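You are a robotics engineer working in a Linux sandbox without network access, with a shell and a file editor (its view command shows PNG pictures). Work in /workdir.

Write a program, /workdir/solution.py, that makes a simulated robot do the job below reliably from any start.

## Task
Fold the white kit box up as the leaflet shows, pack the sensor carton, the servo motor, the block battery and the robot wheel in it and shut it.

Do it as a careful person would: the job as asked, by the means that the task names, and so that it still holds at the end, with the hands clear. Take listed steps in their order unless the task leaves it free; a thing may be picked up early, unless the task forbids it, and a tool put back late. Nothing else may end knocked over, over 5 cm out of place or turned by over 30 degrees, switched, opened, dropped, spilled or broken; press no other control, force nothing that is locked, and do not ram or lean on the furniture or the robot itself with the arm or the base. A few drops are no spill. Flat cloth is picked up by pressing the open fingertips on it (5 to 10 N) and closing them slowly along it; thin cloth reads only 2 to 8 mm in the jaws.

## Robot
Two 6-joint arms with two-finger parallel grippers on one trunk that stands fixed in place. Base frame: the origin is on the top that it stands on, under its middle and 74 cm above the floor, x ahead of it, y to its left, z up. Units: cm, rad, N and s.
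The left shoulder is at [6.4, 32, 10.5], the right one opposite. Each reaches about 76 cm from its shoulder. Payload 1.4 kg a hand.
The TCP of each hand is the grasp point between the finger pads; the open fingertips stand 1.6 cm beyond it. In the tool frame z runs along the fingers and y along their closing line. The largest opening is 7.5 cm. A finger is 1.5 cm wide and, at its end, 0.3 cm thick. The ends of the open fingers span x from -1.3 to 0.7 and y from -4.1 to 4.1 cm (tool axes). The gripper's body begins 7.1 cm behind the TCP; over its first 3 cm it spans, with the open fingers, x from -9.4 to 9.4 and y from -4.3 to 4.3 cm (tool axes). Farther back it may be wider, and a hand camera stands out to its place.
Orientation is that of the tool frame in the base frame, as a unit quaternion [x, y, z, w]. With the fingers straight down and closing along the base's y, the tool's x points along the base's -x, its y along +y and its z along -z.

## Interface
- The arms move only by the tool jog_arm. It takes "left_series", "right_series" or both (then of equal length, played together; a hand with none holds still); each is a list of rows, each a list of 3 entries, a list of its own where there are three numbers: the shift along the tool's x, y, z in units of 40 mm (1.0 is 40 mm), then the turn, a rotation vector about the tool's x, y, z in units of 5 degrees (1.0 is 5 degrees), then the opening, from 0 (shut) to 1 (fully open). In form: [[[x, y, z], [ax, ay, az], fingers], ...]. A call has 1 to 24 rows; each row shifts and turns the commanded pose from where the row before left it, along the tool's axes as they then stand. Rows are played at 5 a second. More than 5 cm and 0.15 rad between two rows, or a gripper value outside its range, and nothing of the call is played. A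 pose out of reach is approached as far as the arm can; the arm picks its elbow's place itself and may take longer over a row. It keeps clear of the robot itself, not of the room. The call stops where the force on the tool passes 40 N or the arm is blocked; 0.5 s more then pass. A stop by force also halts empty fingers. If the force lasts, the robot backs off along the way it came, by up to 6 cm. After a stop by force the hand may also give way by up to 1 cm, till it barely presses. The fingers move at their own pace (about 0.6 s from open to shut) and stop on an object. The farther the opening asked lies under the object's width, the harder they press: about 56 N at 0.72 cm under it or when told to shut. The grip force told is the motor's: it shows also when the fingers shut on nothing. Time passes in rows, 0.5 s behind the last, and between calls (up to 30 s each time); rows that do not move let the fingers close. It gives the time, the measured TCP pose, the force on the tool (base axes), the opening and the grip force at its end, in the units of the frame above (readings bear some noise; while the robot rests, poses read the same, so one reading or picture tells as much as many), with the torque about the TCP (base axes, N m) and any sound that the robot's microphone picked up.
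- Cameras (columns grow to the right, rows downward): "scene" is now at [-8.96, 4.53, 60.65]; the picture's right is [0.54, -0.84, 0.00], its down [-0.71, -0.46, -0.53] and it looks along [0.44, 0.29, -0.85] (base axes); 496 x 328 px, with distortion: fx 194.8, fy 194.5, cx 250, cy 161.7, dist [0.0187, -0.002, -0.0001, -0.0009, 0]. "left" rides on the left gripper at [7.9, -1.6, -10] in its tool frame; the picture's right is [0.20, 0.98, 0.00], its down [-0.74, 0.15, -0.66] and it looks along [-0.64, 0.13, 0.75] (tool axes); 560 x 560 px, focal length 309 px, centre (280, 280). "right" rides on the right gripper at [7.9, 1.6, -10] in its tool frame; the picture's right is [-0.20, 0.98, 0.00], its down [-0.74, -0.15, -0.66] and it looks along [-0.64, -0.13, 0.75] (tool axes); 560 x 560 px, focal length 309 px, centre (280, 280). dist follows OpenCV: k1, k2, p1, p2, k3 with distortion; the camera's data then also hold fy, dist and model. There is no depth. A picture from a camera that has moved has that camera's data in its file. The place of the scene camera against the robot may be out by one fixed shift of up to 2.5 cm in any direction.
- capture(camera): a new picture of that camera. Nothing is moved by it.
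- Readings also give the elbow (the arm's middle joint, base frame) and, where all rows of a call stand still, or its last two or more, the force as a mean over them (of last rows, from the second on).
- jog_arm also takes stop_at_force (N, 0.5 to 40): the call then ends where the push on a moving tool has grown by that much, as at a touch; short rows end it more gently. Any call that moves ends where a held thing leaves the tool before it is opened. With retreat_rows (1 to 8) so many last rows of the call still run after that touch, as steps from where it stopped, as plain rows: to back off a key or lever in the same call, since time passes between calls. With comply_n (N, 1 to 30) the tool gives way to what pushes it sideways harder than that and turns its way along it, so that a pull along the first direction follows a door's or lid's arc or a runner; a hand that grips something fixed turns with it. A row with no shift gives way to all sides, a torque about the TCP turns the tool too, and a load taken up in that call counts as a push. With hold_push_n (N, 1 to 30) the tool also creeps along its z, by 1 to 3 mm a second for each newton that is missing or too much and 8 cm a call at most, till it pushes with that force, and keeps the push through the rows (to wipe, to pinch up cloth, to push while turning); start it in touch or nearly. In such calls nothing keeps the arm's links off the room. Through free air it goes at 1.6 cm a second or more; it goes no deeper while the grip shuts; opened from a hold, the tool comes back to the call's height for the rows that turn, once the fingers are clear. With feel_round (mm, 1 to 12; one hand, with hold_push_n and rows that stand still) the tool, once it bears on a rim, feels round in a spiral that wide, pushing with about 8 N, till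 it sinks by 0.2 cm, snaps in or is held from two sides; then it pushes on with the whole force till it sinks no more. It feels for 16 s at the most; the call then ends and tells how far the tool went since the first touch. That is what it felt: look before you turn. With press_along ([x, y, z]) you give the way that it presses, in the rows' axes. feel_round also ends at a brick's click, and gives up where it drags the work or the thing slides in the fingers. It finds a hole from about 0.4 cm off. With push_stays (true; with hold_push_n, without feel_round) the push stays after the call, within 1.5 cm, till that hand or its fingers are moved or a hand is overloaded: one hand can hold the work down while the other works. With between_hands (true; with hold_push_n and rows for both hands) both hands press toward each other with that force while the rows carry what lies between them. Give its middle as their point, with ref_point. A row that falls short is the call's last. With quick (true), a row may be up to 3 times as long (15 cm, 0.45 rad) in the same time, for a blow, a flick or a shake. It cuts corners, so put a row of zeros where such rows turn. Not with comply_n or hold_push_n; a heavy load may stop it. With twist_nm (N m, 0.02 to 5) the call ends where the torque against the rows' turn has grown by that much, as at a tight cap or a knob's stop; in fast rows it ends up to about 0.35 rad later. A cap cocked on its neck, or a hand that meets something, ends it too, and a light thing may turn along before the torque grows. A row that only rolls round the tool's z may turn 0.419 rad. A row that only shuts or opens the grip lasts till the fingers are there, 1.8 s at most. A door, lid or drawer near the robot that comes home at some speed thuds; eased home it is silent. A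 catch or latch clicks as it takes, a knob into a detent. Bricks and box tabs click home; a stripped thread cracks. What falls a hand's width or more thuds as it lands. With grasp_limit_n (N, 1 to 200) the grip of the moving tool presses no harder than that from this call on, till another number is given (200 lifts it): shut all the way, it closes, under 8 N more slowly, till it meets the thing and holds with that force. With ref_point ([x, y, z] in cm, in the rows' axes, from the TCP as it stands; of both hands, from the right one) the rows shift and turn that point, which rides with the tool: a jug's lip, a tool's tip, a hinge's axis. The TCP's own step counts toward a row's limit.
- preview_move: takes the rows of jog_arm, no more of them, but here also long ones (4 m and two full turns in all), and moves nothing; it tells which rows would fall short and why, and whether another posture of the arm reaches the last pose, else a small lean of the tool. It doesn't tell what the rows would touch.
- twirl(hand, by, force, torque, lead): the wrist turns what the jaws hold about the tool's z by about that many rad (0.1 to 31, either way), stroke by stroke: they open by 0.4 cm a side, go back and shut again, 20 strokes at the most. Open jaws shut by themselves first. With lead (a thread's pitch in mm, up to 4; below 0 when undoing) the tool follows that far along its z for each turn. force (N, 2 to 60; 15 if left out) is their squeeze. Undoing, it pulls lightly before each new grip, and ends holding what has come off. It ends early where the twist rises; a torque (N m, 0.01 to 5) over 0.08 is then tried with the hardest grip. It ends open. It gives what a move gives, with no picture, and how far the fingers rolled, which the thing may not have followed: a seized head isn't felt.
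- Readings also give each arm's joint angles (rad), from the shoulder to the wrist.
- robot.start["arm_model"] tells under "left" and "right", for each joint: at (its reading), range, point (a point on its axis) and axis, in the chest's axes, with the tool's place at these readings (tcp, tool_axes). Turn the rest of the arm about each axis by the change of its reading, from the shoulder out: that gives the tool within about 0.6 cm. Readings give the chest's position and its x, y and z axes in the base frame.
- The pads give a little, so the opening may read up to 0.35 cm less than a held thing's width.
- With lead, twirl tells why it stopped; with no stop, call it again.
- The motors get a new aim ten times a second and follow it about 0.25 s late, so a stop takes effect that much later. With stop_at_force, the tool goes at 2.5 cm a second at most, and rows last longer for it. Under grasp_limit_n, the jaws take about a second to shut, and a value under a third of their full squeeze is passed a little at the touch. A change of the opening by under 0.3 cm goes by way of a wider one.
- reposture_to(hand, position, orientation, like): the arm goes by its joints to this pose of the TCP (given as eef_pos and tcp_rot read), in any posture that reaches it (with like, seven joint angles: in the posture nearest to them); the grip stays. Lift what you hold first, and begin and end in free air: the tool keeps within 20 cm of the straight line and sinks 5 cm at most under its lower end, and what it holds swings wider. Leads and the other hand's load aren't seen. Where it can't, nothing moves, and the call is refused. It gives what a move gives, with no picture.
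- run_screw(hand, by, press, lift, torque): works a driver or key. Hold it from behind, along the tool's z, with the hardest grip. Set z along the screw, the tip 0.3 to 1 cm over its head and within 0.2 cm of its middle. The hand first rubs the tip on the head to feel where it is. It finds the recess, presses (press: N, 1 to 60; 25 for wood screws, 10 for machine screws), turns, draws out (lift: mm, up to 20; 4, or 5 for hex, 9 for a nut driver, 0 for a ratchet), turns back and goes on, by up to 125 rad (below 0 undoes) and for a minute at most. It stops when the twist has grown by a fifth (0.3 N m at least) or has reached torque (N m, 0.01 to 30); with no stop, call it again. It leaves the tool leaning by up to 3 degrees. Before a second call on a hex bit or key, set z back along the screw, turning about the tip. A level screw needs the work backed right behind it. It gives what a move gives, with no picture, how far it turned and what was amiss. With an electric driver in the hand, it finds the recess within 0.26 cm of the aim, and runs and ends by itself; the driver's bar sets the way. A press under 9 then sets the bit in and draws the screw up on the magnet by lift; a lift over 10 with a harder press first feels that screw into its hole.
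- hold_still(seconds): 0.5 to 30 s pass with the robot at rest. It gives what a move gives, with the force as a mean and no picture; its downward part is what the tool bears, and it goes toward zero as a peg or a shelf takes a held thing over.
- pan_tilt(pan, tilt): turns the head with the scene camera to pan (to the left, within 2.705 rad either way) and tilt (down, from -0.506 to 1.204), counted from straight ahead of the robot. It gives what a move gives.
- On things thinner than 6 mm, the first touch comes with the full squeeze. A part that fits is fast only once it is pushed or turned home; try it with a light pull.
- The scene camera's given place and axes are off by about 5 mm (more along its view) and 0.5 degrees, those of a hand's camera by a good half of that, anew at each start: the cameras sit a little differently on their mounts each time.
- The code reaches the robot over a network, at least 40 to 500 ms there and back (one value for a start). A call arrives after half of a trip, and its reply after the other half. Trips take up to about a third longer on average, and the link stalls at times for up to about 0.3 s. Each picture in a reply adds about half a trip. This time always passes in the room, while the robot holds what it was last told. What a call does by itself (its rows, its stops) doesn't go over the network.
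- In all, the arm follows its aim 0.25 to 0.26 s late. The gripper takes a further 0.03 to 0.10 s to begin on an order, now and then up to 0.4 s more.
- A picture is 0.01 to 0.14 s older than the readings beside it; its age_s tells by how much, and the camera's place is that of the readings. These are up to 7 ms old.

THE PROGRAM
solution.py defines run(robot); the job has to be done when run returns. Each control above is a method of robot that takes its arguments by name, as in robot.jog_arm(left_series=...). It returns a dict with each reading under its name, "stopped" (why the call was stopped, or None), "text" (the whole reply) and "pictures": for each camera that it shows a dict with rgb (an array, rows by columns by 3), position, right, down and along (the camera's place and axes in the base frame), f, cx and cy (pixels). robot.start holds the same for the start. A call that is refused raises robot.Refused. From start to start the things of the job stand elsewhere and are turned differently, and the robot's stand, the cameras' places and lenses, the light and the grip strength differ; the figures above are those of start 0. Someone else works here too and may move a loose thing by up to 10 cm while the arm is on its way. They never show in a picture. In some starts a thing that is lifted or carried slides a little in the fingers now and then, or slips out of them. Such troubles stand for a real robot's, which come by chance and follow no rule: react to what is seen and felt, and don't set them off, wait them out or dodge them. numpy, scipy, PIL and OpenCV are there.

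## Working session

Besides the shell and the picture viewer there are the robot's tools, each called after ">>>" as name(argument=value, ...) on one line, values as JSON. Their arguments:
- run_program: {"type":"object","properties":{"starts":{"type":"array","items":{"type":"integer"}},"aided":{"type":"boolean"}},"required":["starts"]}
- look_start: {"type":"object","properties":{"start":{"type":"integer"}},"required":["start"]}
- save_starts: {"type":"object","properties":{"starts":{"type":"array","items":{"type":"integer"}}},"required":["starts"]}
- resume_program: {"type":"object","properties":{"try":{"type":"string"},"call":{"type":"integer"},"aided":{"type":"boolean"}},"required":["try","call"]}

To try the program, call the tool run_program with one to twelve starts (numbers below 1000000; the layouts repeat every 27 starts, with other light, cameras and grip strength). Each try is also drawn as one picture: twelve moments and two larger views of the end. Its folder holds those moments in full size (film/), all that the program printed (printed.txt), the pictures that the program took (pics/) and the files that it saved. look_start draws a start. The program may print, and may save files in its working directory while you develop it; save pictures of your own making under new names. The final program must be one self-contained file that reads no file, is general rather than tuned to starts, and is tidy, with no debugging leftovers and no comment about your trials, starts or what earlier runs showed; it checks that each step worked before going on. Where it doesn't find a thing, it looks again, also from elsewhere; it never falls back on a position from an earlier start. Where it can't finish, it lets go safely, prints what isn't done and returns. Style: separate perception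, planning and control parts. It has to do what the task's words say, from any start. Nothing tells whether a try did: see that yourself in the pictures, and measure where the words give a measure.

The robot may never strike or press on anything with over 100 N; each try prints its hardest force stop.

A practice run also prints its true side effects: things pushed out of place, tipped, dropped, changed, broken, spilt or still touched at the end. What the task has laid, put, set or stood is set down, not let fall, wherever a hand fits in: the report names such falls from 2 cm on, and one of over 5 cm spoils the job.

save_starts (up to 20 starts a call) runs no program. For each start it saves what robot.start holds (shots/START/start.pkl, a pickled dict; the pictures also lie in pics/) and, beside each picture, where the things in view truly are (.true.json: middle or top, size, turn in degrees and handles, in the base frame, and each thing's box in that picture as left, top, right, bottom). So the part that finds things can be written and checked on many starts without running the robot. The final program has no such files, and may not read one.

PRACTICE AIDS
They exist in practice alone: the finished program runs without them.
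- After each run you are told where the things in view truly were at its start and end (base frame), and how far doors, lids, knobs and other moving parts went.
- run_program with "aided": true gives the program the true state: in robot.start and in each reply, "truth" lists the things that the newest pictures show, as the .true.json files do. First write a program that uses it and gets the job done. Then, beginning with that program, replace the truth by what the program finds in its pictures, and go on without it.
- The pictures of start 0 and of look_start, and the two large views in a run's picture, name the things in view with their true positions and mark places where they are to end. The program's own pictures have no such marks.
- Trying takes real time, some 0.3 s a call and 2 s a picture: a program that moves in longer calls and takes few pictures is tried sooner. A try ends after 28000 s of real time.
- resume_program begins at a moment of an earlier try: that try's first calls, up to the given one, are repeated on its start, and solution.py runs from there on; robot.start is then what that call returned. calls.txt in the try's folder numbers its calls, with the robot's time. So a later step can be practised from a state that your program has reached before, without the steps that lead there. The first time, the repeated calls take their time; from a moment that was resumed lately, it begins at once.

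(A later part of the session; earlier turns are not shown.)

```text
truly, at the start (base frame, cm): white kit box middle [23.5, -18.4, 0.2], turned 90.0 degrees; sensor carton middle [18.6, 12.7, 1.3], turned 94.0 degrees; white kit box inside top [23.3, -18.4, 0.3], turned 90.0 degrees; servo motor middle [27.4, 12.8, 1.4], turned 85.0 degrees; block battery middle [27.4, 4.0, 1.3], turned 96.0 degrees; robot wheel middle [18.8, 3.9, 1.3], turned 90.0 degrees; white kit box left front ear middle [32.7, -28.9, 0.2], turned to -0.0 degrees (shut 90.0, open 0.0); white kit box inner wall middle [37.8, -18.4, 0.2], turned to 0.0 degrees (shut 90.0, open 0.0); white kit box wall top middle [35.2, -18.4, 0.2], turned to -0.0 degrees (shut 90.0, open 0.0); white kit box front wall middle [32.5, -18.4, 0.2], turned to -0.0 degrees (shut 90.0, open 0.0); white kit box left side middle [23.5, -28.9, 0.2], turned to -0.0 degrees (shut 90.0, open 0.0); white kit box right front ear middle [32.7, -7.9, 0.2], turned to -0.0 degrees (shut 90.0, open 0.0); white kit box left back ear middle [14.5, -28.9, 0.2], turned to 0.0 degrees (shut 90.0, open 0.0); kit tray middle [23.0, 8.4, 0.6], turned 90.0 degrees; white kit box right side middle [23.5, -7.9, 0.2], turned to -0.0 degrees (shut 90.0, open 0.0); white kit box back wall middle [14.4, -18.4, 0.2], turned to -0.0 degrees (shut 90.0, open 0.0)
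truly, at the end (base frame, cm): white kit box middle [29.7, -18.2, 0.2], turned 27.0 degrees; white kit box inside top [29.6, -18.1, 0.3], turned 27.0 degrees; white kit box wall top middle [32.6, -23.9, 4.9], turned to 78.9 degrees (shut 90.0, open 0.0); white kit box front wall middle [32.8, -24.1, 2.5], turned to 89.5 degrees (shut 90.0, open 0.0); white kit box inner wall middle [32.4, -23.5, 2.7], turned to 100.1 degrees (shut 90.0, open 0.0); white kit box lid flap middle [32.2, -23.1, 2.3], turned to 84.3 degrees (shut 90.0, open 0.0); white kit box lid middle [29.4, -17.6, 4.5], turned to 95.4 degrees (shut 90.0, open 0.0); white kit box left side middle [22.5, -21.9, 2.5], turned to 91.4 degrees (shut 90.0, open 0.0); white kit box right lid wing middle [36.0, -14.4, 2.8], turned to 102.4 degrees (shut 90.0, open 0.0); white kit box right side middle [37.0, -14.5, 2.5], turned to 89.7 degrees (shut 90.0, open 0.0); white kit box back wall middle [26.6, -12.2, 2.5], turned to 87.6 degrees (shut 90.0, open 0.0); white kit box right back ear middle [31.7, -10.0, 2.5], turned to 89.4 degrees (shut 90.0, open 0.0); kit tray middle [23.1, 8.4, 0.6], turned 90.0 degrees
truly, parts that move: white kit box left front ear turns from 90 (shut) to 0 (open) degrees: -0 at the start, -3.4 to 172 on the way, 89.6 at the end; white kit box inner wall turns from 90 (shut) to 0 (open) degrees: 0 at the start, 0 to 127.2 on the way, 100.1 at the end; white kit box wall top turns from 90 (shut) to 0 (open) degrees: -0 at the start, -0 to 84.4 on the way, 78.9 at the end; white kit box front wall turns from 90 (shut) to 0 (open) degrees: -0 at the start, -0.2 to 92.1 on the way, 89.5 at the end; white kit box left side turns from 90 (shut) to 0 (open) degrees: -0 at the start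, -0 to 136.1 on the way, 91.4 at the end; white kit box right front ear turns from 90 (shut) to 0 (open) degrees: -0 at the start, -6.5 to 172 on the way, 89.6 at the end; white kit box left back ear turns from 90 (shut) to 0 (open) degrees: 0 at the start, -3.4 to 172 on the way, 89.5 at the end; white kit box right side turns from 90 (shut) to 0 (open) degrees: -0 at the start, -0 to 137.6 on the way, 89.7 at the end

start 240: the program ran to its end; ended at 1310 s after 680 calls; force stops 0; side effects: none; picture: runs/057_start240/film.png
truly, at the start (base frame, cm): white kit box middle [27.3, -19.3, 0.2], turned 116.0 degrees; sensor carton middle [28.9, 24.5, 1.3], turned 13.0 degrees; white kit box inside top [27.2, -19.4, 0.3], turned 116.0 degrees; servo motor middle [30.3, 15.9, 1.4], turned 4.0 degrees; block battery middle [21.6, 14.5, 1.3], turned 15.0 degrees; robot wheel middle [20.2, 23.0, 1.3], turned 9.0 degrees; white kit box left front ear middle [40.2, -24.7, 0.2], turned to -0.0 degrees (shut 90.0, open 0.0); white kit box left side middle [31.9, -28.8, 0.2], turned to 0.0 degrees (shut 90.0, open 0.0); white kit box front wall middle [35.4, -15.4, 0.2], turned to -0.0 degrees (shut 90.0, open 0.0); white kit box wall top middle [37.8, -14.2, 0.2], turned to -0.0 degrees (shut 90.0, open 0.0); white kit box left back ear middle [23.8, -32.6, 0.2], turned to 0.0 degrees (shut 90.0, open 0.0); white kit box inner wall middle [40.2, -13.0, 0.2], turned to -0.0 degrees (shut 90.0, open 0.0); kit tray middle [25.2, 19.5, 0.6], turned 9.0 degrees; white kit box back wall middle [19.2, -23.2, 0.2], turned to -0.0 degrees (shut 90.0, open 0.0); white kit box left lid wing middle [15.4, -35.6, 0.2], turned to 0.0 degrees (shut 90.0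, open 0.0); white kit box right front ear middle [31.0, -5.8, 0.2], turned to -0.0 degrees (shut 90.0, open 0.0)
truly, at the end (base frame, cm): white kit box middle [31.5, -0.7, 0.2], turned 179.0 degrees; sensor carton middle [34.5, 1.6, 1.2], turned 178.0 degrees; servo motor middle [34.3, -3.4, 1.3], turned -1.0 degrees; block battery middle [28.2, 1.8, 1.2], turned -2.0 degrees; robot wheel middle [27.9, -3.1, 1.2], turned -96.0 degrees; kit tray middle [25.2, 19.5, 0.6], turned 9.0 degrees; white kit box wall top middle [31.7, 5.7, 4.9], turned to 81.6 degrees (shut 90.0, open 0.0); white kit box back wall middle [31.4, -7.4, 2.5], turned to 87.6 degrees (shut 90.0, open 0.0); white kit box left back ear middle [36.9, -7.1, 2.5], turned to 89.5 degrees (shut 90.0, open 0.0); white kit box front wall middle [31.7, 6.0, 2.5], turned to 89.4 degrees (shut 90.0, open 0.0); white kit box inner wall middle [31.7, 5.3, 2.6], turned to 97.4 degrees (shut 90.0, open 0.0); white kit box lid flap middle [31.7, 4.9, 2.3], turned to 84.4 degrees (shut 90.0, open 0.0); white kit box right back ear middle [25.9, -6.8, 2.5], turned to 90.0 degrees (shut 90.0, open 0.0); white kit box lid middle [31.5, -1.4, 4.5], turned to 95.3 degrees (shut 90.0, open 0.0); white kit box left lid wing middle [38.9, -1.3, 2.8], turned to 102.2 degrees (shut 90.0, open 0.0); white kit box left side middle [39.7, -0.9, 2.5], turned to 89.7 degrees (shut 90.0, open 0.0)
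truly, parts that move: white kit box left front ear turns from 90 (shut) to 0 (open) degrees: -0 at the start, -4 to 172 on the way, 89.6 at the end; white kit box left side turns from 90 (shut) to 0 (open) degrees: 0 at the start, 0 to 136.4 on the way, 89.7 at the end; white kit box front wall turns from 90 (shut) to 0 (open) degrees: -0 at the start, -0.1 to 92.3 on the way, 89.4 at the end; white kit box wall top turns from 90 (shut) to 0 (open) degrees: -0 at the start, -0 to 84.9 on the way, 81.6 at the end; white kit box left back ear turns from 90 (shut) to 0 (open) degrees: 0 at the start, -4 to 172 on the way, 89.5 at the end; white kit box inner wall turns from 90 (shut) to 0 (open) degrees: -0 at the start, -0.1 to 126.4 on the way, 97.4 at the end; white kit box back wall turns from 90 (shut) to 0 (open) degrees: -0 at the start, -0.7 to 90.6 on the way, 87.6 at the end; white kit box left lid wing turns from 90 (shut) to 0 (open) degrees: 0 at the start, 0 to 172 on the way, 102.2 at the end

start 241: the program ran to its end; ended at 788 s after 346 calls; force stops 0; side effects: none; picture: runs/057_start241/film.png
truly, at the start (base frame, cm): white kit box middle [16.9, -19.2, 0.2], turned 44.0 degrees; sensor carton middle [44.7, 3.9, 1.3], turned -67.0 degrees; white kit box inside top [16.8, -19.1, 0.3], turned 44.0 degrees; servo motor middle [36.4, 1.1, 1.4], turned -76.0 degrees; block battery middle [33.5, 9.4, 1.3], turned -65.0 degrees; robot wheel middle [41.6, 12.2, 1.3], turned -71.0 degrees; white kit box inner wall middle [27.0, -29.5, 0.2], turned to -0.0 degrees (shut 90.0, open 0.0); white kit box right front ear middle [30.9, -18.4, 0.2], turned to -0.0 degrees (shut 90.0, open 0.0); white kit box wall top middle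 [25.1, -27.6, 0.2], turned to -0.0 degrees (shut 90.0, open 0.0); kit tray middle [39.1, 6.6, 0.6], turned -71.0 degrees; white kit box front wall middle [23.2, -25.6, 0.2], turned to -0.0 degrees (shut 90.0, open 0.0); white kit box right side middle [24.4, -11.8, 0.2], turned to -0.0 degrees (shut 90.0, open 0.0); white kit box left front ear middle [15.9, -33.1, 0.2], turned to -0.0 degrees (shut 90.0, open 0.0); white kit box left side middle [9.4, -26.6, 0.2], turned to -0.0 degrees (shut 90.0, open 0.0); white kit box right back ear middle [18.1, -5.4, 0.2], turned to 0.0 degrees (shut 90.0, open 0.0); white kit box back wall middle [10.6, -12.7, 0.2], turned to -0.0 degrees (shut 90.0, open 0.0)
truly, at the end (base frame, cm): white kit box middle [24.4, -14.2, 0.2], turned -119.0 degrees; sensor carton middle [44.7, 3.9, 1.3], turned -67.0 degrees; white kit box inside top [24.6, -14.3, 0.3], turned -119.0 degrees; servo motor middle [36.4, 1.1, 1.4], turned -76.0 degrees; block battery middle [33.5, 9.4, 1.3], turned -65.0 degrees; robot wheel middle [41.6, 12.2, 1.3], turned -71.0 degrees; white kit box right lid wing middle [35.3, -31.2, 0.2], turned to 0.5 degrees (shut 90.0, open 0.0); white kit box right back ear middle [27.1, -27.7, 0.9], turned to -1.4 degrees (shut 90.0, open 0.0); white kit box lid middle [39.7, -22.9, 0.1], turned to -0.1 degrees (shut 90.0, open 0.0); white kit box lid flap middle [46.7, -26.8, 0.1], turned to -0.0 degrees (shut 90.0, open 0.0); white kit box back wall middle [32.3, -18.7, 0.2], turned to 0.0 degrees (shut 90.0, open 0.0); white kit box right side middle [19.3, -23.3, 1.0], turned to 20.4 degrees (shut 90.0, open 0.0); white kit box left back ear middle [36.4, -11.3, 2.5], turned to 0.5 degrees (shut 90.0, open 0.0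); white kit box left lid wing middle [44.6, -14.8, 0.2], turned to 0.8 degrees (shut 90.0, open 0.0); white kit box right front ear middle [14.2, -19.2, 3.7], turned to 87.8 degrees (shut 90.0, open 0.0); white kit box left side middle [28.6, -6.8, 2.5], turned to 81.2 degrees (shut 90.0, open 0.0)
truly, parts that move: white kit box inner wall turns from 90 (shut) to 0 (open) degrees: -0 at the start, -0 to 35.6 on the way, 12.3 at the end; white kit box right front ear turns from 90 (shut) to 0 (open) degrees: -0 at the start, -1.6 to 170.7 on the way, 87.8 at the end; white kit box wall top turns from 90 (shut) to 0 (open) degrees: -0 at the start, -0 to 14.1 on the way, 1.6 at the end; white kit box front wall turns from 90 (shut) to 0 (open) degrees: -0 at the start, -0.2 to 0.6 on the way, 0 at the end; white kit box right side turns from 90 (shut) to 0 (open) degrees: -0 at the start, -1.3 to 135.1 on the way, 20.4 at the end; white kit box left front ear turns from 90 (shut) to 0 (open) degrees: -0 at the start, -3.7 to 172 on the way, 90.1 at the end; white kit box left side turns from 90 (shut) to 0 (open) degrees: -0 at the start, -0 to 136.3 on the way, 81.2 at the end; white kit box right back ear turns from 90 (shut) to 0 (open) degrees: 0 at the start, -6.5 to 0 on the way, -1.4 at the end
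```

```bash
cd /workdir; tools/o.sh 057 225 | grep -v "^lifted\|^held\|^bent\|^holds" | cut -c1-135 | head -100
```

```text
room [44 36 62 58.] box [16.07 -12.03 11.92] 0.49 tray [35.49 7.17] 0.55 leaflet [-22.33 14.03] 0.39 t0 
room [44 36 62 58.] box [16.38 -12.32 11.53] 0.47 tray [35.3 7.14] 0.51 leaflet [-22.77 14.88] 0.39 t26 
== EdgeLift ('side', 1) t82 box [15.2, -13.0] 101.0
ready t89 [0.4 r 1 0 -3.5] 
left t104 [3 -3.8 12.4] F[0 -2 4.] box [15.3, -13.3] 101.0
== EdgeLift ('side', 1) t104 
ready t111 [0.3 r 1 0 -3.5] 
left t125 [4.3 5.6 11.2] F[0 -0 -0.] S+=14 box [15.3, -13.4] 101.0
== Overbend ('side', 1) t125 
ready t142 [1.8 l 180 28 22] hold [0 0.] lean 30 
 ! call 101 jog_arm row 4 (left hand): the arm was blocked (hand on something outsid [[0.3, 0.2, 0.3], [-0.1, -0.8, -0.4]]
BLOCKED stopped in row 4 (left hand): the arm was blocked (hand on something outside); t t159 S+=11 box [15.3, -14.5] 101.0
== Overbend ('side', 1) t166 
ready t186 [1.4 l 180 18 22] hold [2 0.] lean 30 
 ! call 130 jog_arm row 3 (left hand): the arm was blocked (hand on something outsid [[-0.7, 1.7, 0.0], [0.3, 0.2, 0.5]]
BLOCKED stopped in row 3 (left hand): the arm was blocked (hand on something outside); t t203 S+=12
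== Overbend ('side', 1) t210 
ready t230 [1.0 l 180 28 22] hold [2 0.] lean 30 
 ! left hand out of reach row 4 (row 4: the arm would meet the robot's body; short by 1.0 cm and 0.07 rad)
BLOCKED the arm does not reach there t257 S+=32 box [16.2, -19.5] 107.0
== move ('side', 1) t267 S+=16 box [16.4, -19.9] 108.0
goal None 0.3 t267 
== Overbend ('side', 1) t267 
ready t292 [0.6 l 180 18 30] hold [4 0.] lean 42 box [16.3, -19.9] 108.0
left t338 [1.3 11.8 12.8] F[0 0 0.] S+=42
== Overbend ('side', 1) t338 
 ! right hand out of reach row 8 (row 8: joint 4 at its end (1 is at the shoulder); short by 0.6 cm and 0.0 rad)
BLOCKED the arm does not reach there t346 
== Overbend ('side', 1) t350 
ready t371 [1.7 l 180 8 30] hold [4 0.] lean 42 box [16.4, -20.8] 111.0
left t409 [2.8 7.7 12.1] F[1 1 0.] S+=83 fe+=-1 be+=-12
== move ('side', -1) t409 
goal [14 -16 70.01] 0.3 t409 
ready t428 [0.0 r S+ 1 15] box [16.3, -20.6] 111.0
slid t437 [4.5 4.2 11.3] F[1 -0 5.] box [14.4, -15.4] 159.0 t0 est [13.3 -15.5 67.4]
== EdgeLift ('side', -1) t437 
ready t444 [1.0 r -1 -5 3.5] 
left t458 [6.2 -7.4 9.9] F[0 1 1.] S-=14 box [14.3, -15.2] 158.0
== Overbend ('side', -1) t458 
ready t476 [1.9 r 135 18 0] hold [4 5.] lean 30 box [14.3, -15.4] 158.0
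left t510 [-2.4 -13.3 10.2] F[0 -1 5.] be-=-1 S-=81 fe-=-1
== move inner wall t510 
goal [12 -8 340.03] 0.0 t510 
ready t528 [0.5 r S- 1 15] 
slid t542 [4.1 -3.1 14.4] F[2 -2 6.] be-=2 S+=78 box [13.2, -8.1] 71.0 t0 est [12.3 -8 -20.3]
== EdgeLift inner wall t542 
ready t552 [1.0 r -1 0 -1.6] 
left t566 [16.7 -2.3 14.9] F[-2 -1 4.] box [12.7, -7.8] 71.0
== EdgeLift inner wall t566 
ready t573 [0.7 r -1 0 -1.6] 
left t589 [12.3 2.9 14.4] F[-1 -0 3.] box [12.5, -7.8] 71.0
== EarFold ('front ear', 1) t589 
ready t604 [0.9 l 0 [5 15.]] hold [2 0.] lean 30 
left t613 [6.1 7.6 10.9] F[0 1 2.] fe+=90
== move ('front ear', -1) t613 
goal [22 -12 330.02] 0.0 t613 
ready t639 [1.2 r S+ 1 0] box [12.6, -7.7] 71.0
slid t647 [-4.9 3.1 14.6] F[0 -1 3.] S+=84 box [22.9, -11.9] 62.0 t0 est [21.9 -12 -29.7]
== EarFold ('front ear', -1) t647 
ready t664 [2.4 r 0 [5 0.]] hold [-9 4.] lean 30 box [22.9, -11.8] 62.0
left t674 [7.5 -5.6 12.4] F[0 0 5.] fe-=89
== move ('back ear', 1) t674 
goal [18 -16 160.01] 0.0 t674 
ready t695 [1.1 r S- 1 15] box [22.9, -12.0] 62.0
 look r False 148 0.13 IW8~5(12) FW-0~5(4) WT5~5(0) BW0~0(-14) S+84~10(73) S-88~5(59)
 look r False 164 0.19 IW8~5(12) WT5~5(0) BW0~0(-5) S+84~10(58) S-88~5(81)
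refind [3.39 -12.04 157.61] 0.29 t723 BW=-5 S+=58 S-=81 box [18.1, -15.2, 7.7] 156.0 t27
refind [32.89 -13.67 137.57] 0.35 t731 BW=-3 S+=68 fe+=88 S-=61 box [38.4, -26.0, 12.6] 77.0 t34
 look r False 123 0.12 IW8~5(12) WT5~5(0) S+84~10(68) S-88~5(53)
 look l False 172 0.08 WT5~5(0) be+-12~5(-27) S-88~5(60) W+0~0(5)
refind [9.97 -8.15 207.79] 0.34 t748 be+=-27 W+=5 box [39.3, -26.2, 12.8] 76.0 t35
refind [34.67 -15.09 136.65] 0.36 t758 
 look l False 124 0.38 WT5~5(0) S+84~10(68) be+-12~5(-27) S-88~5(60)
 look l False 168 0.04 WT5~5(0) be+-12~5(-27) S-88~5(60) W+0~0(5)
refind [32 -6.14 165.5 ] 0.27 t769 box [39.4, -26.2, 12.8] 76.0 t35
refind [33.86 -14.4 138.23] 0.37 t778 box [39.4, -26.2, 12.9] 76.0 t35
 look l False 152 0.31 WT5~5(0) S+84~10(68) be+-12~5(-27) S-88~5(60)
Not done: fold the box up, pack the parts, shut the lid (the box does not show as it should).
end t790 est [18 -16 159.8]
```

```bash
cd /workdir && tools/o.sh 057 241 | grep -v "^lifted\|^held\|^bent\|^holds" | cut -c1-135 | head -90; sed -n '/^class Room/,/def route/p' src/c_plan.py
```

```text
room [38 40 68 54.] box [16.58 -19.39 314.09] 0.57 tray [37.93 6.17] 0.79 leaflet [-27.77 1.11] 0.49 t0 
== EdgeLift ('side', 1) t78 box [16.9, -19.2] 44.0
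ready t83 [0.3 r 1 10 -3.5] 
left t100 [10.3 8.1 7.3] F[1 -1 1.] box [16.6, -19.5] 43.0
== EdgeLift ('side', 1) t100 
ready t108 [0.8 r 1 5 -3.5] 
left t124 [9.1 13 9 ] F[0 -0 0.] S+=12 box [16.2, -19.8] 42.0
== Overbend ('side', 1) t124 
ready t139 [1.4 l 0 28 -12] hold [4 0.] lean 30 
left t179 [-8.8 5.3 11.3] F[-0 1 2.] S+=80
== move ('side', -1) t179 
goal [16 -16 50.] 0.0 t179 
ready t198 [1.5 r S+ 1 0] box [16.1, -19.8] 42.0
slid t213 [3.3 3.3 11.8] F[0 -0 2.] S+=80 box [16.4, -16.2] 140.0 t0 est [15.9 -16.3 409.6]
== EdgeLift ('side', -1) t213 
ready t219 [1.0 r -1 -5 3.5] 
left t235 [2.8 -10.5 11 ] F[0 1 3.] S-=15 box [16.5, -16.3] 140.0
== Overbend ('side', -1) t235 
ready t256 [1.9 r 45 18 0] hold [2 5.] lean 15 
left t295 [-0.1 -11.2 11.7] F[1 0 -1.] S-=81 be-=-1 fe-=-1
== move inner wall t295 
goal [18 -2 290.02] 0.0 t295 
ready t315 [0.0 r S+ 1 15] 
slid t337 [4 -3.7 16.5] F[1 0 2.] S+=80 box [18.4, -2.6] 20.0 t0 est [17.8 -2.6 290.5]
== EdgeLift inner wall t337 
ready t343 [1.0 r -1 5 -1.6] 
left t360 [8.9 -2.2 10.9] F[-1 0 2.] box [18.3, -2.6] 20.0
== EdgeLift inner wall t360 
ready t370 [1.0 r -1 0 -1.6] 
left t388 [12.9 3.6 12.1] F[-1 0 3.] IW=12 WT=2
== EarFold ('front ear', 1) t388 
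ready t412 [1.7 r 0 [20 -15.]] hold [-4 5.] lean 30 box [18.4, -2.6] 20.0
left t422 [13.4 -2.8 9.7] F[-1 -0 0.] fe+=89
== move ('front ear', -1) t422 
goal [24 -16 160.01] 0.0 t422 
ready t445 [-0.1 r S- -1 30] 
slid t454 [4.8 -2.6 13.6] F[1 0 2.] S-=81 box [18.3, -4.2] 20.0 t0 est [18 -4.3 289.7]
ready t470 [0.5 l S+ 1 0] 
slid t485 [1.7 -0.1 13.9] F[0 -0 1.] be-=1 S+=81 box [19.2, -20.3] 120.0 t0 est [18.8 -20.3 390.2]
ready t498 [0.7 r S- 1 15] 
slid t514 [-6.9 2.6 13.5] F[1 -0 3.] S+=65 box [24.0, -16.1] -110.0 t0 est [23.7 -16.2 519.9]
== EarFold ('front ear', -1) t514 
ready t536 [2.1 l -15 [5 15.]] hold [2 0.] lean 30 
left t547 [-0.5 -8.6 13.7] F[-0 -0 -1.] fe-=90
== EarFold ('back ear', 1) t547 
ready t568 [2.4 r 0 [5 0.]] hold [9 -4.] lean 30 S+=-1 box [24.5, -15.5] -106.0
left t579 [-7.6 17.2 10.3] F[0 -0 -0.] 
== move ('back ear', 1) t579 
goal [24 -14 150.01] 0.0 t579 box [24.6, -15.4] -105.0
ready t597 [1.5 r S- -1 0] 
slid t606 [-4.6 -2.9 9.6] F[0 0 1.] S-=81 box [24.4, -14.1] -119.0 t0 est [24 -14.2 510.4]
== EarFold ('back ear', 1) t606 
ready t630 [1.5 r 15 [-10 -15.]] hold [9 -4.] lean 30 S+=4
left t645 [-9.4 7.8 10.5] F[-0 -0 -1.] 
== EarFold ('back ear', 1) t645 
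ready t657 [1.4 r 15 [-10 -15.]] hold [9 -4.] lean 30 S+=7
left t672 [-0.9 4.9 11.7] F[-0 -0 -1.] 
== EarFold ('back ear', 1) t672 
ready t684 [1.3 r 15 [-10 -15.]] hold [9 -4.] lean 30 S+=7
left t698 [-3.7 9.5 12.4] F[-0 0 -2.] 
== EarFold ('back ear', 1) t698 
ready t709 [1.2 r 15 [-10 -15.]] hold [9 -4.] lean 30 S+=6 box [24.4, -14.2] -119.0
left t723 [-3.7 6.5 13 ] F[-1 0 -4.] box [24.4, -14.2] -120.0
== EarFold ('back ear', 1) t723 
ready t735 [1.1 r 15 [-10 -15.]] hold [9 -4.] lean 30 S+=7 box [24.4, -14.2] -119.0
left t750 [-8.1 8.9 11.6] F[-0 -0 -1.] 
== EarFold ('back ear', 1) t750 
ready t761 [1.0 r 15 [-10 -15.]] hold [9 -4.] lean 30 S+=2
left t776 [-8.3 11 9 ] F[-0 -0 -0.] box [24.4, -14.2] -120.0
Not done: fold the box up, pack the parts, shut the lid (the back ear does not stay folded).
end t788 box [24.4, -14.2] -119.0 t0 est [24 -14.3 510.3]
class Room:
    """What the arms have to keep clear of."""

    def __init__(self, estimate):
        self.estimate, self.solids, self.walls, self.table_edges = estimate, {}, [], []
        self.rng = np.random.default_rng(0)

    def furnish(self, edges, kinds):
        """Takes in the table's edges and what lies beyond each."""
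        self.table_edges, self.walls = edges, [edge - 0.5 * Z for edge, kind in zip(edges, kinds) if kind == 'wall']
        for (a, b, c), kind in zip(edges, kinds):
            if kind == 'bench':
                self.solids['bench', a, b] = Solid(block((80, 300, 12), (-c - 44, 0)) @ turn(Z, np.arctan2(b, a)).T)

    def table_margin(self, points):
        return np.min([points[..., :2] @ edge[:2] + edge[2] for edge in self.table_edges] + [0 * points[..., 0] + 50], 0)

    def card_room(self, points):
        """Room for card at these points toward the things that stand about, and toward the robot's feet."""
        things = [points[..., :2] @ wall[:2] + wall[2] for wall in self.walls] + [solid.distance(points) for solid in self.solids.values()]
        feet = np.min([np.linalg.norm(points[..., :2] - foot[:2], axis=-1) - radius
                       for foot, radius in ((0 * X, 3.8), (shoulder('left'), 5), (shoulder('right'), 5))], 0)
        return np.min(things + [np.where(points[..., 2] > 1.5, feet - 0.5, 50)], 0), feet

    def fixed_clearance(self, centres, radii, low=0):
        """Room toward the table, the walls and the things that stand about; the first `low` balls may be on the table."""
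        gaps = [centres[..., 2] - CARD + 9 * (np.arange(len(radii)) < low)] + [centres[..., :2] @ wall[:2] + wall[2] for wall in self.walls]
        return (np.min(gaps + [solid.distance(centres) for solid in self.solids.values()], 0) - radii).min(-1)

    def in_box_frame(self, points):
        return (points - self.estimate.origin) @ self.estimate.heading

    def box_clearance(self, centres, radii, panels):
        return card_clearance(self.in_box_frame(centres), radii, panels)

    def panels(self):
        """The raised panels; a lid that is down may spring up again."""
        angles = self.estimate.angles
        return raised_panels([angles] + [{**angles, **SPRUNG_LID}] * bool(angles['lid'] > 75))

    def clearance(self, hand, q, opening, other, panels):
        balls = arm_balls(hand, q, opening)
        return np.min([self.fixed_clearance(*balls), body_clearance(hand, *balls) + 1, self.box_clearance(*balls, panels),
                       mutual_clearance(balls, other) - 0.5], 0)

    def route(self, hand, start, goal, opening, other, margin=2.0):
```

View /workdir/runs/057_start225/film.png

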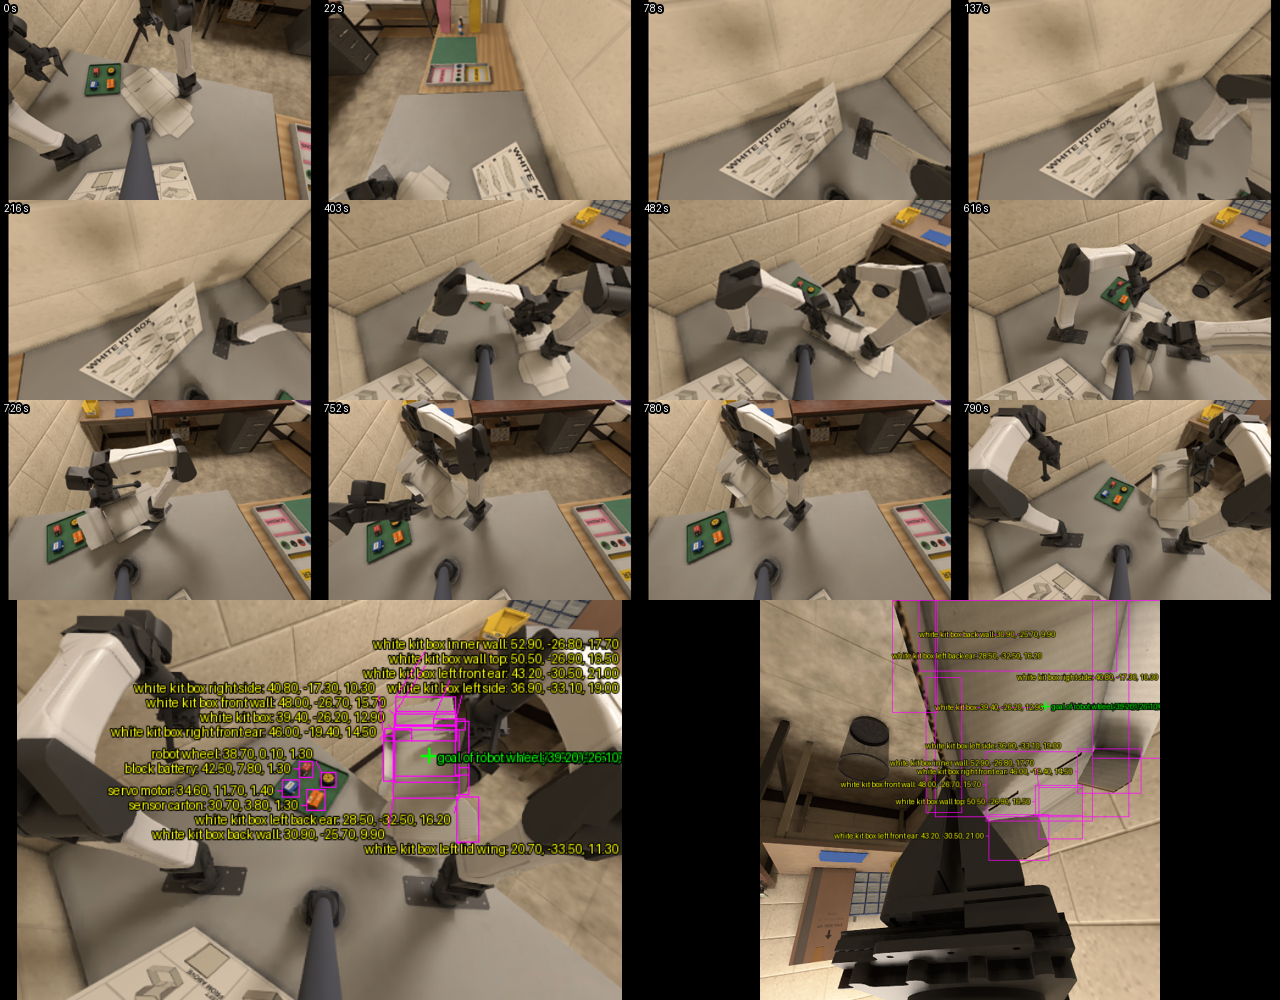

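```bash
cd /workdir && cat > /tmp/t35.py <<'E'
exec(open('/workdir/tools/lib.py').read())
log,S=load('057_start241')
for t in (497,515,536,548,568,580,607,631,646,700):
    c=call_at(log,t); E=estimate_at(S,c); print(t,ang(E.angles),E.x[36:]*[1,1,57.3])
show(log,S,range(call_at(log,547),call_at(log,579)))
log,S=load('057_start225')
show(log,S,range(call_at(log,693),call_at(log,720)))
E
python3 /tmp/t35.py | cut -c1-200; grep "look" runs/057_start241/out.txt | tail -32 | cut -c1-120 | head -16
```

```text
497 WT6 IW8 S+80 fe+88 be+-1 S-88 [ 23.86 -15.99 520.17]
515 WT6 IW8 S+64 fe+88 be+-1 S-82 [ 23.69 -16.18 519.93]
536 WT6 IW9 S+64 fe+88 be+-1 S-82 fe-84 [ 23.6  -16.2  519.96]
548 WT6 IW9 S+65 fe+88 be+-1 S-73 fe-90 [ 23.85 -16.1  520.36]
568 WT6 IW9 S+65 fe+88 be+84 S-73 fe-91 [ 23.6  -16.12 520.  ]
580 WT6 IW9 S+20 fe+88 be+-1 S-72 fe-90 [ 24.21 -15.56 524.05]
607 WT6 IW9 S+21 fe+88 be+-1 S-81 fe-90 [ 23.96 -14.2  510.4 ]
631 WT6 IW9 S+21 fe+88 be+84 S-82 fe-90 [ 23.93 -14.21 510.36]
646 WT6 IW9 S+21 fe+87 be+-1 S-82 fe-90 [ 23.79 -14.06 510.65]
700 WT6 IW9 S+21 fe+87 S-82 fe-90 [ 23.92 -14.1  510.63]
245 jog t550.8  r n7 tip[2.1  0.02 5.9 ] F[-0.  1. -2.] w0.00 g42  
246 jog t553.3  r n8 tip[-16.58  12.19  18.99] F[ 2. -1. -2.] w0.00 g42  
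247 jog t554.9  l n3 tip[ 9.06 -4.29  5.85] F[-1.  1.  1.] w0.00 g42  
248 capture {'camera': 'left'}
249 jog t557.5  l n4 tip[ 9.13 -4.18  1.08] F[ 0. -1.  2.] w0.00 g42  
250 jog t559.3  l n4 tip[ 9.29 -4.44  0.07] F[ 1. -2. 16.] w0.00 g42  
251 jog t561.4  r n6 tip[-10.75  10.05   6.77] F[-1. -1.  2.] w0.00 g42  
252 capture {'camera': 'right'}
253 jog t564.3  r n6 tip[-11.64  10.99   0.41] F[-1.  5.  4.] w0.00 g42  
254 jog t565.5  r n1 tip[-11.78  10.74   0.09] F[-2.  7.  7.] w0.00 g42  
255 jog t566.6  r n1 tip[-11.71  10.73   0.1 ] F[-2.  7.  6.] w0.00 g41  
256 jog t567.8  r n1 tip[-11.72  10.74   0.11] F[-5.  6.  7.] w0.00 g41  
257 jog t572.8  r n20 tip[-1.51  8.1   1.29] F[-3. -2.  0.] w0.00 g41  
258 jog t576.1  r n10 tip[-9.01  5.06  6.8 ] F[ 1. -1. -0.] w0.00 g42  
393 jog t693.1  r n5 tip[0.14 3.17 2.27] F[-0. -2.  1.] w5.01 g0  
394 jog t694.0  r n1 tip[0.18 3.2  2.29] F[ 1.  1. -1.] w5.01 g0  
395 jog t695.0  r n1 tip[0.11 3.15 2.39] F[ 2.  1. -1.] w5.01 g0  
396 jog t696.2  r n2 tip[0.13 3.21 2.4 ] F[ 3.  1. -2.] w0.99 g0  
397 jog t701.7  r n24 tip[-7.96  5.55  2.63] F[ 1.  3. -0.] w0.21 g51  
398 jog t707.2  r n24 tip[ 1.16 -7.02  2.57] F[ 9. -7.  7.] w0.73 g51  
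399 jog t710.0  r n10 tip[ 2.35 -8.46  2.71] F[10. -4. 16.] w2.66 g46  
400 jog t716.3  r n4 tip[ 1.05 -7.86  5.98] F[ 7.  1. -4.] w3.86 g17  
401 jog t719.2  r n10 tip[-3.16 -2.45 11.97] F[ 6.  3. -7.] w0.23 g51  
402 capture {'camera': 'right'}
  look r True 167 0.94 IW4~6(8)
  look r True 76 0.86 IW5~4(8)
  look r True 139 0.89 IW6~6(12)
  look l True 120 0.74 WT6~4(2)
  look r True 81 0.89 IW8~3(12) WT6~3(2)
  look r True 153 0.92 IW7~3(12)
  look r True 111 0.95 IW7~3(12)
  look r True 167 0.94 IW7~2(12)
  look l True 97 0.77 IW7~2(12)
  look l True 171 0.79 IW8~2(12) WT5~2(2)
  look r True 94 0.95 IW8~2(12) WT6~1(2)
  look r True 101 0.93 IW8~1(12) WT6~1(2)
  look l True 84 0.88 IW9~1(12) WT6~1(2)
  look l True 189 0.83 IW9~1(12) WT6~1(2)
  look l True 136 0.92 IW9~1(12) WT6~1(2)
  look r True 93 0.96 IW9~1(12) WT6~1(2)
```

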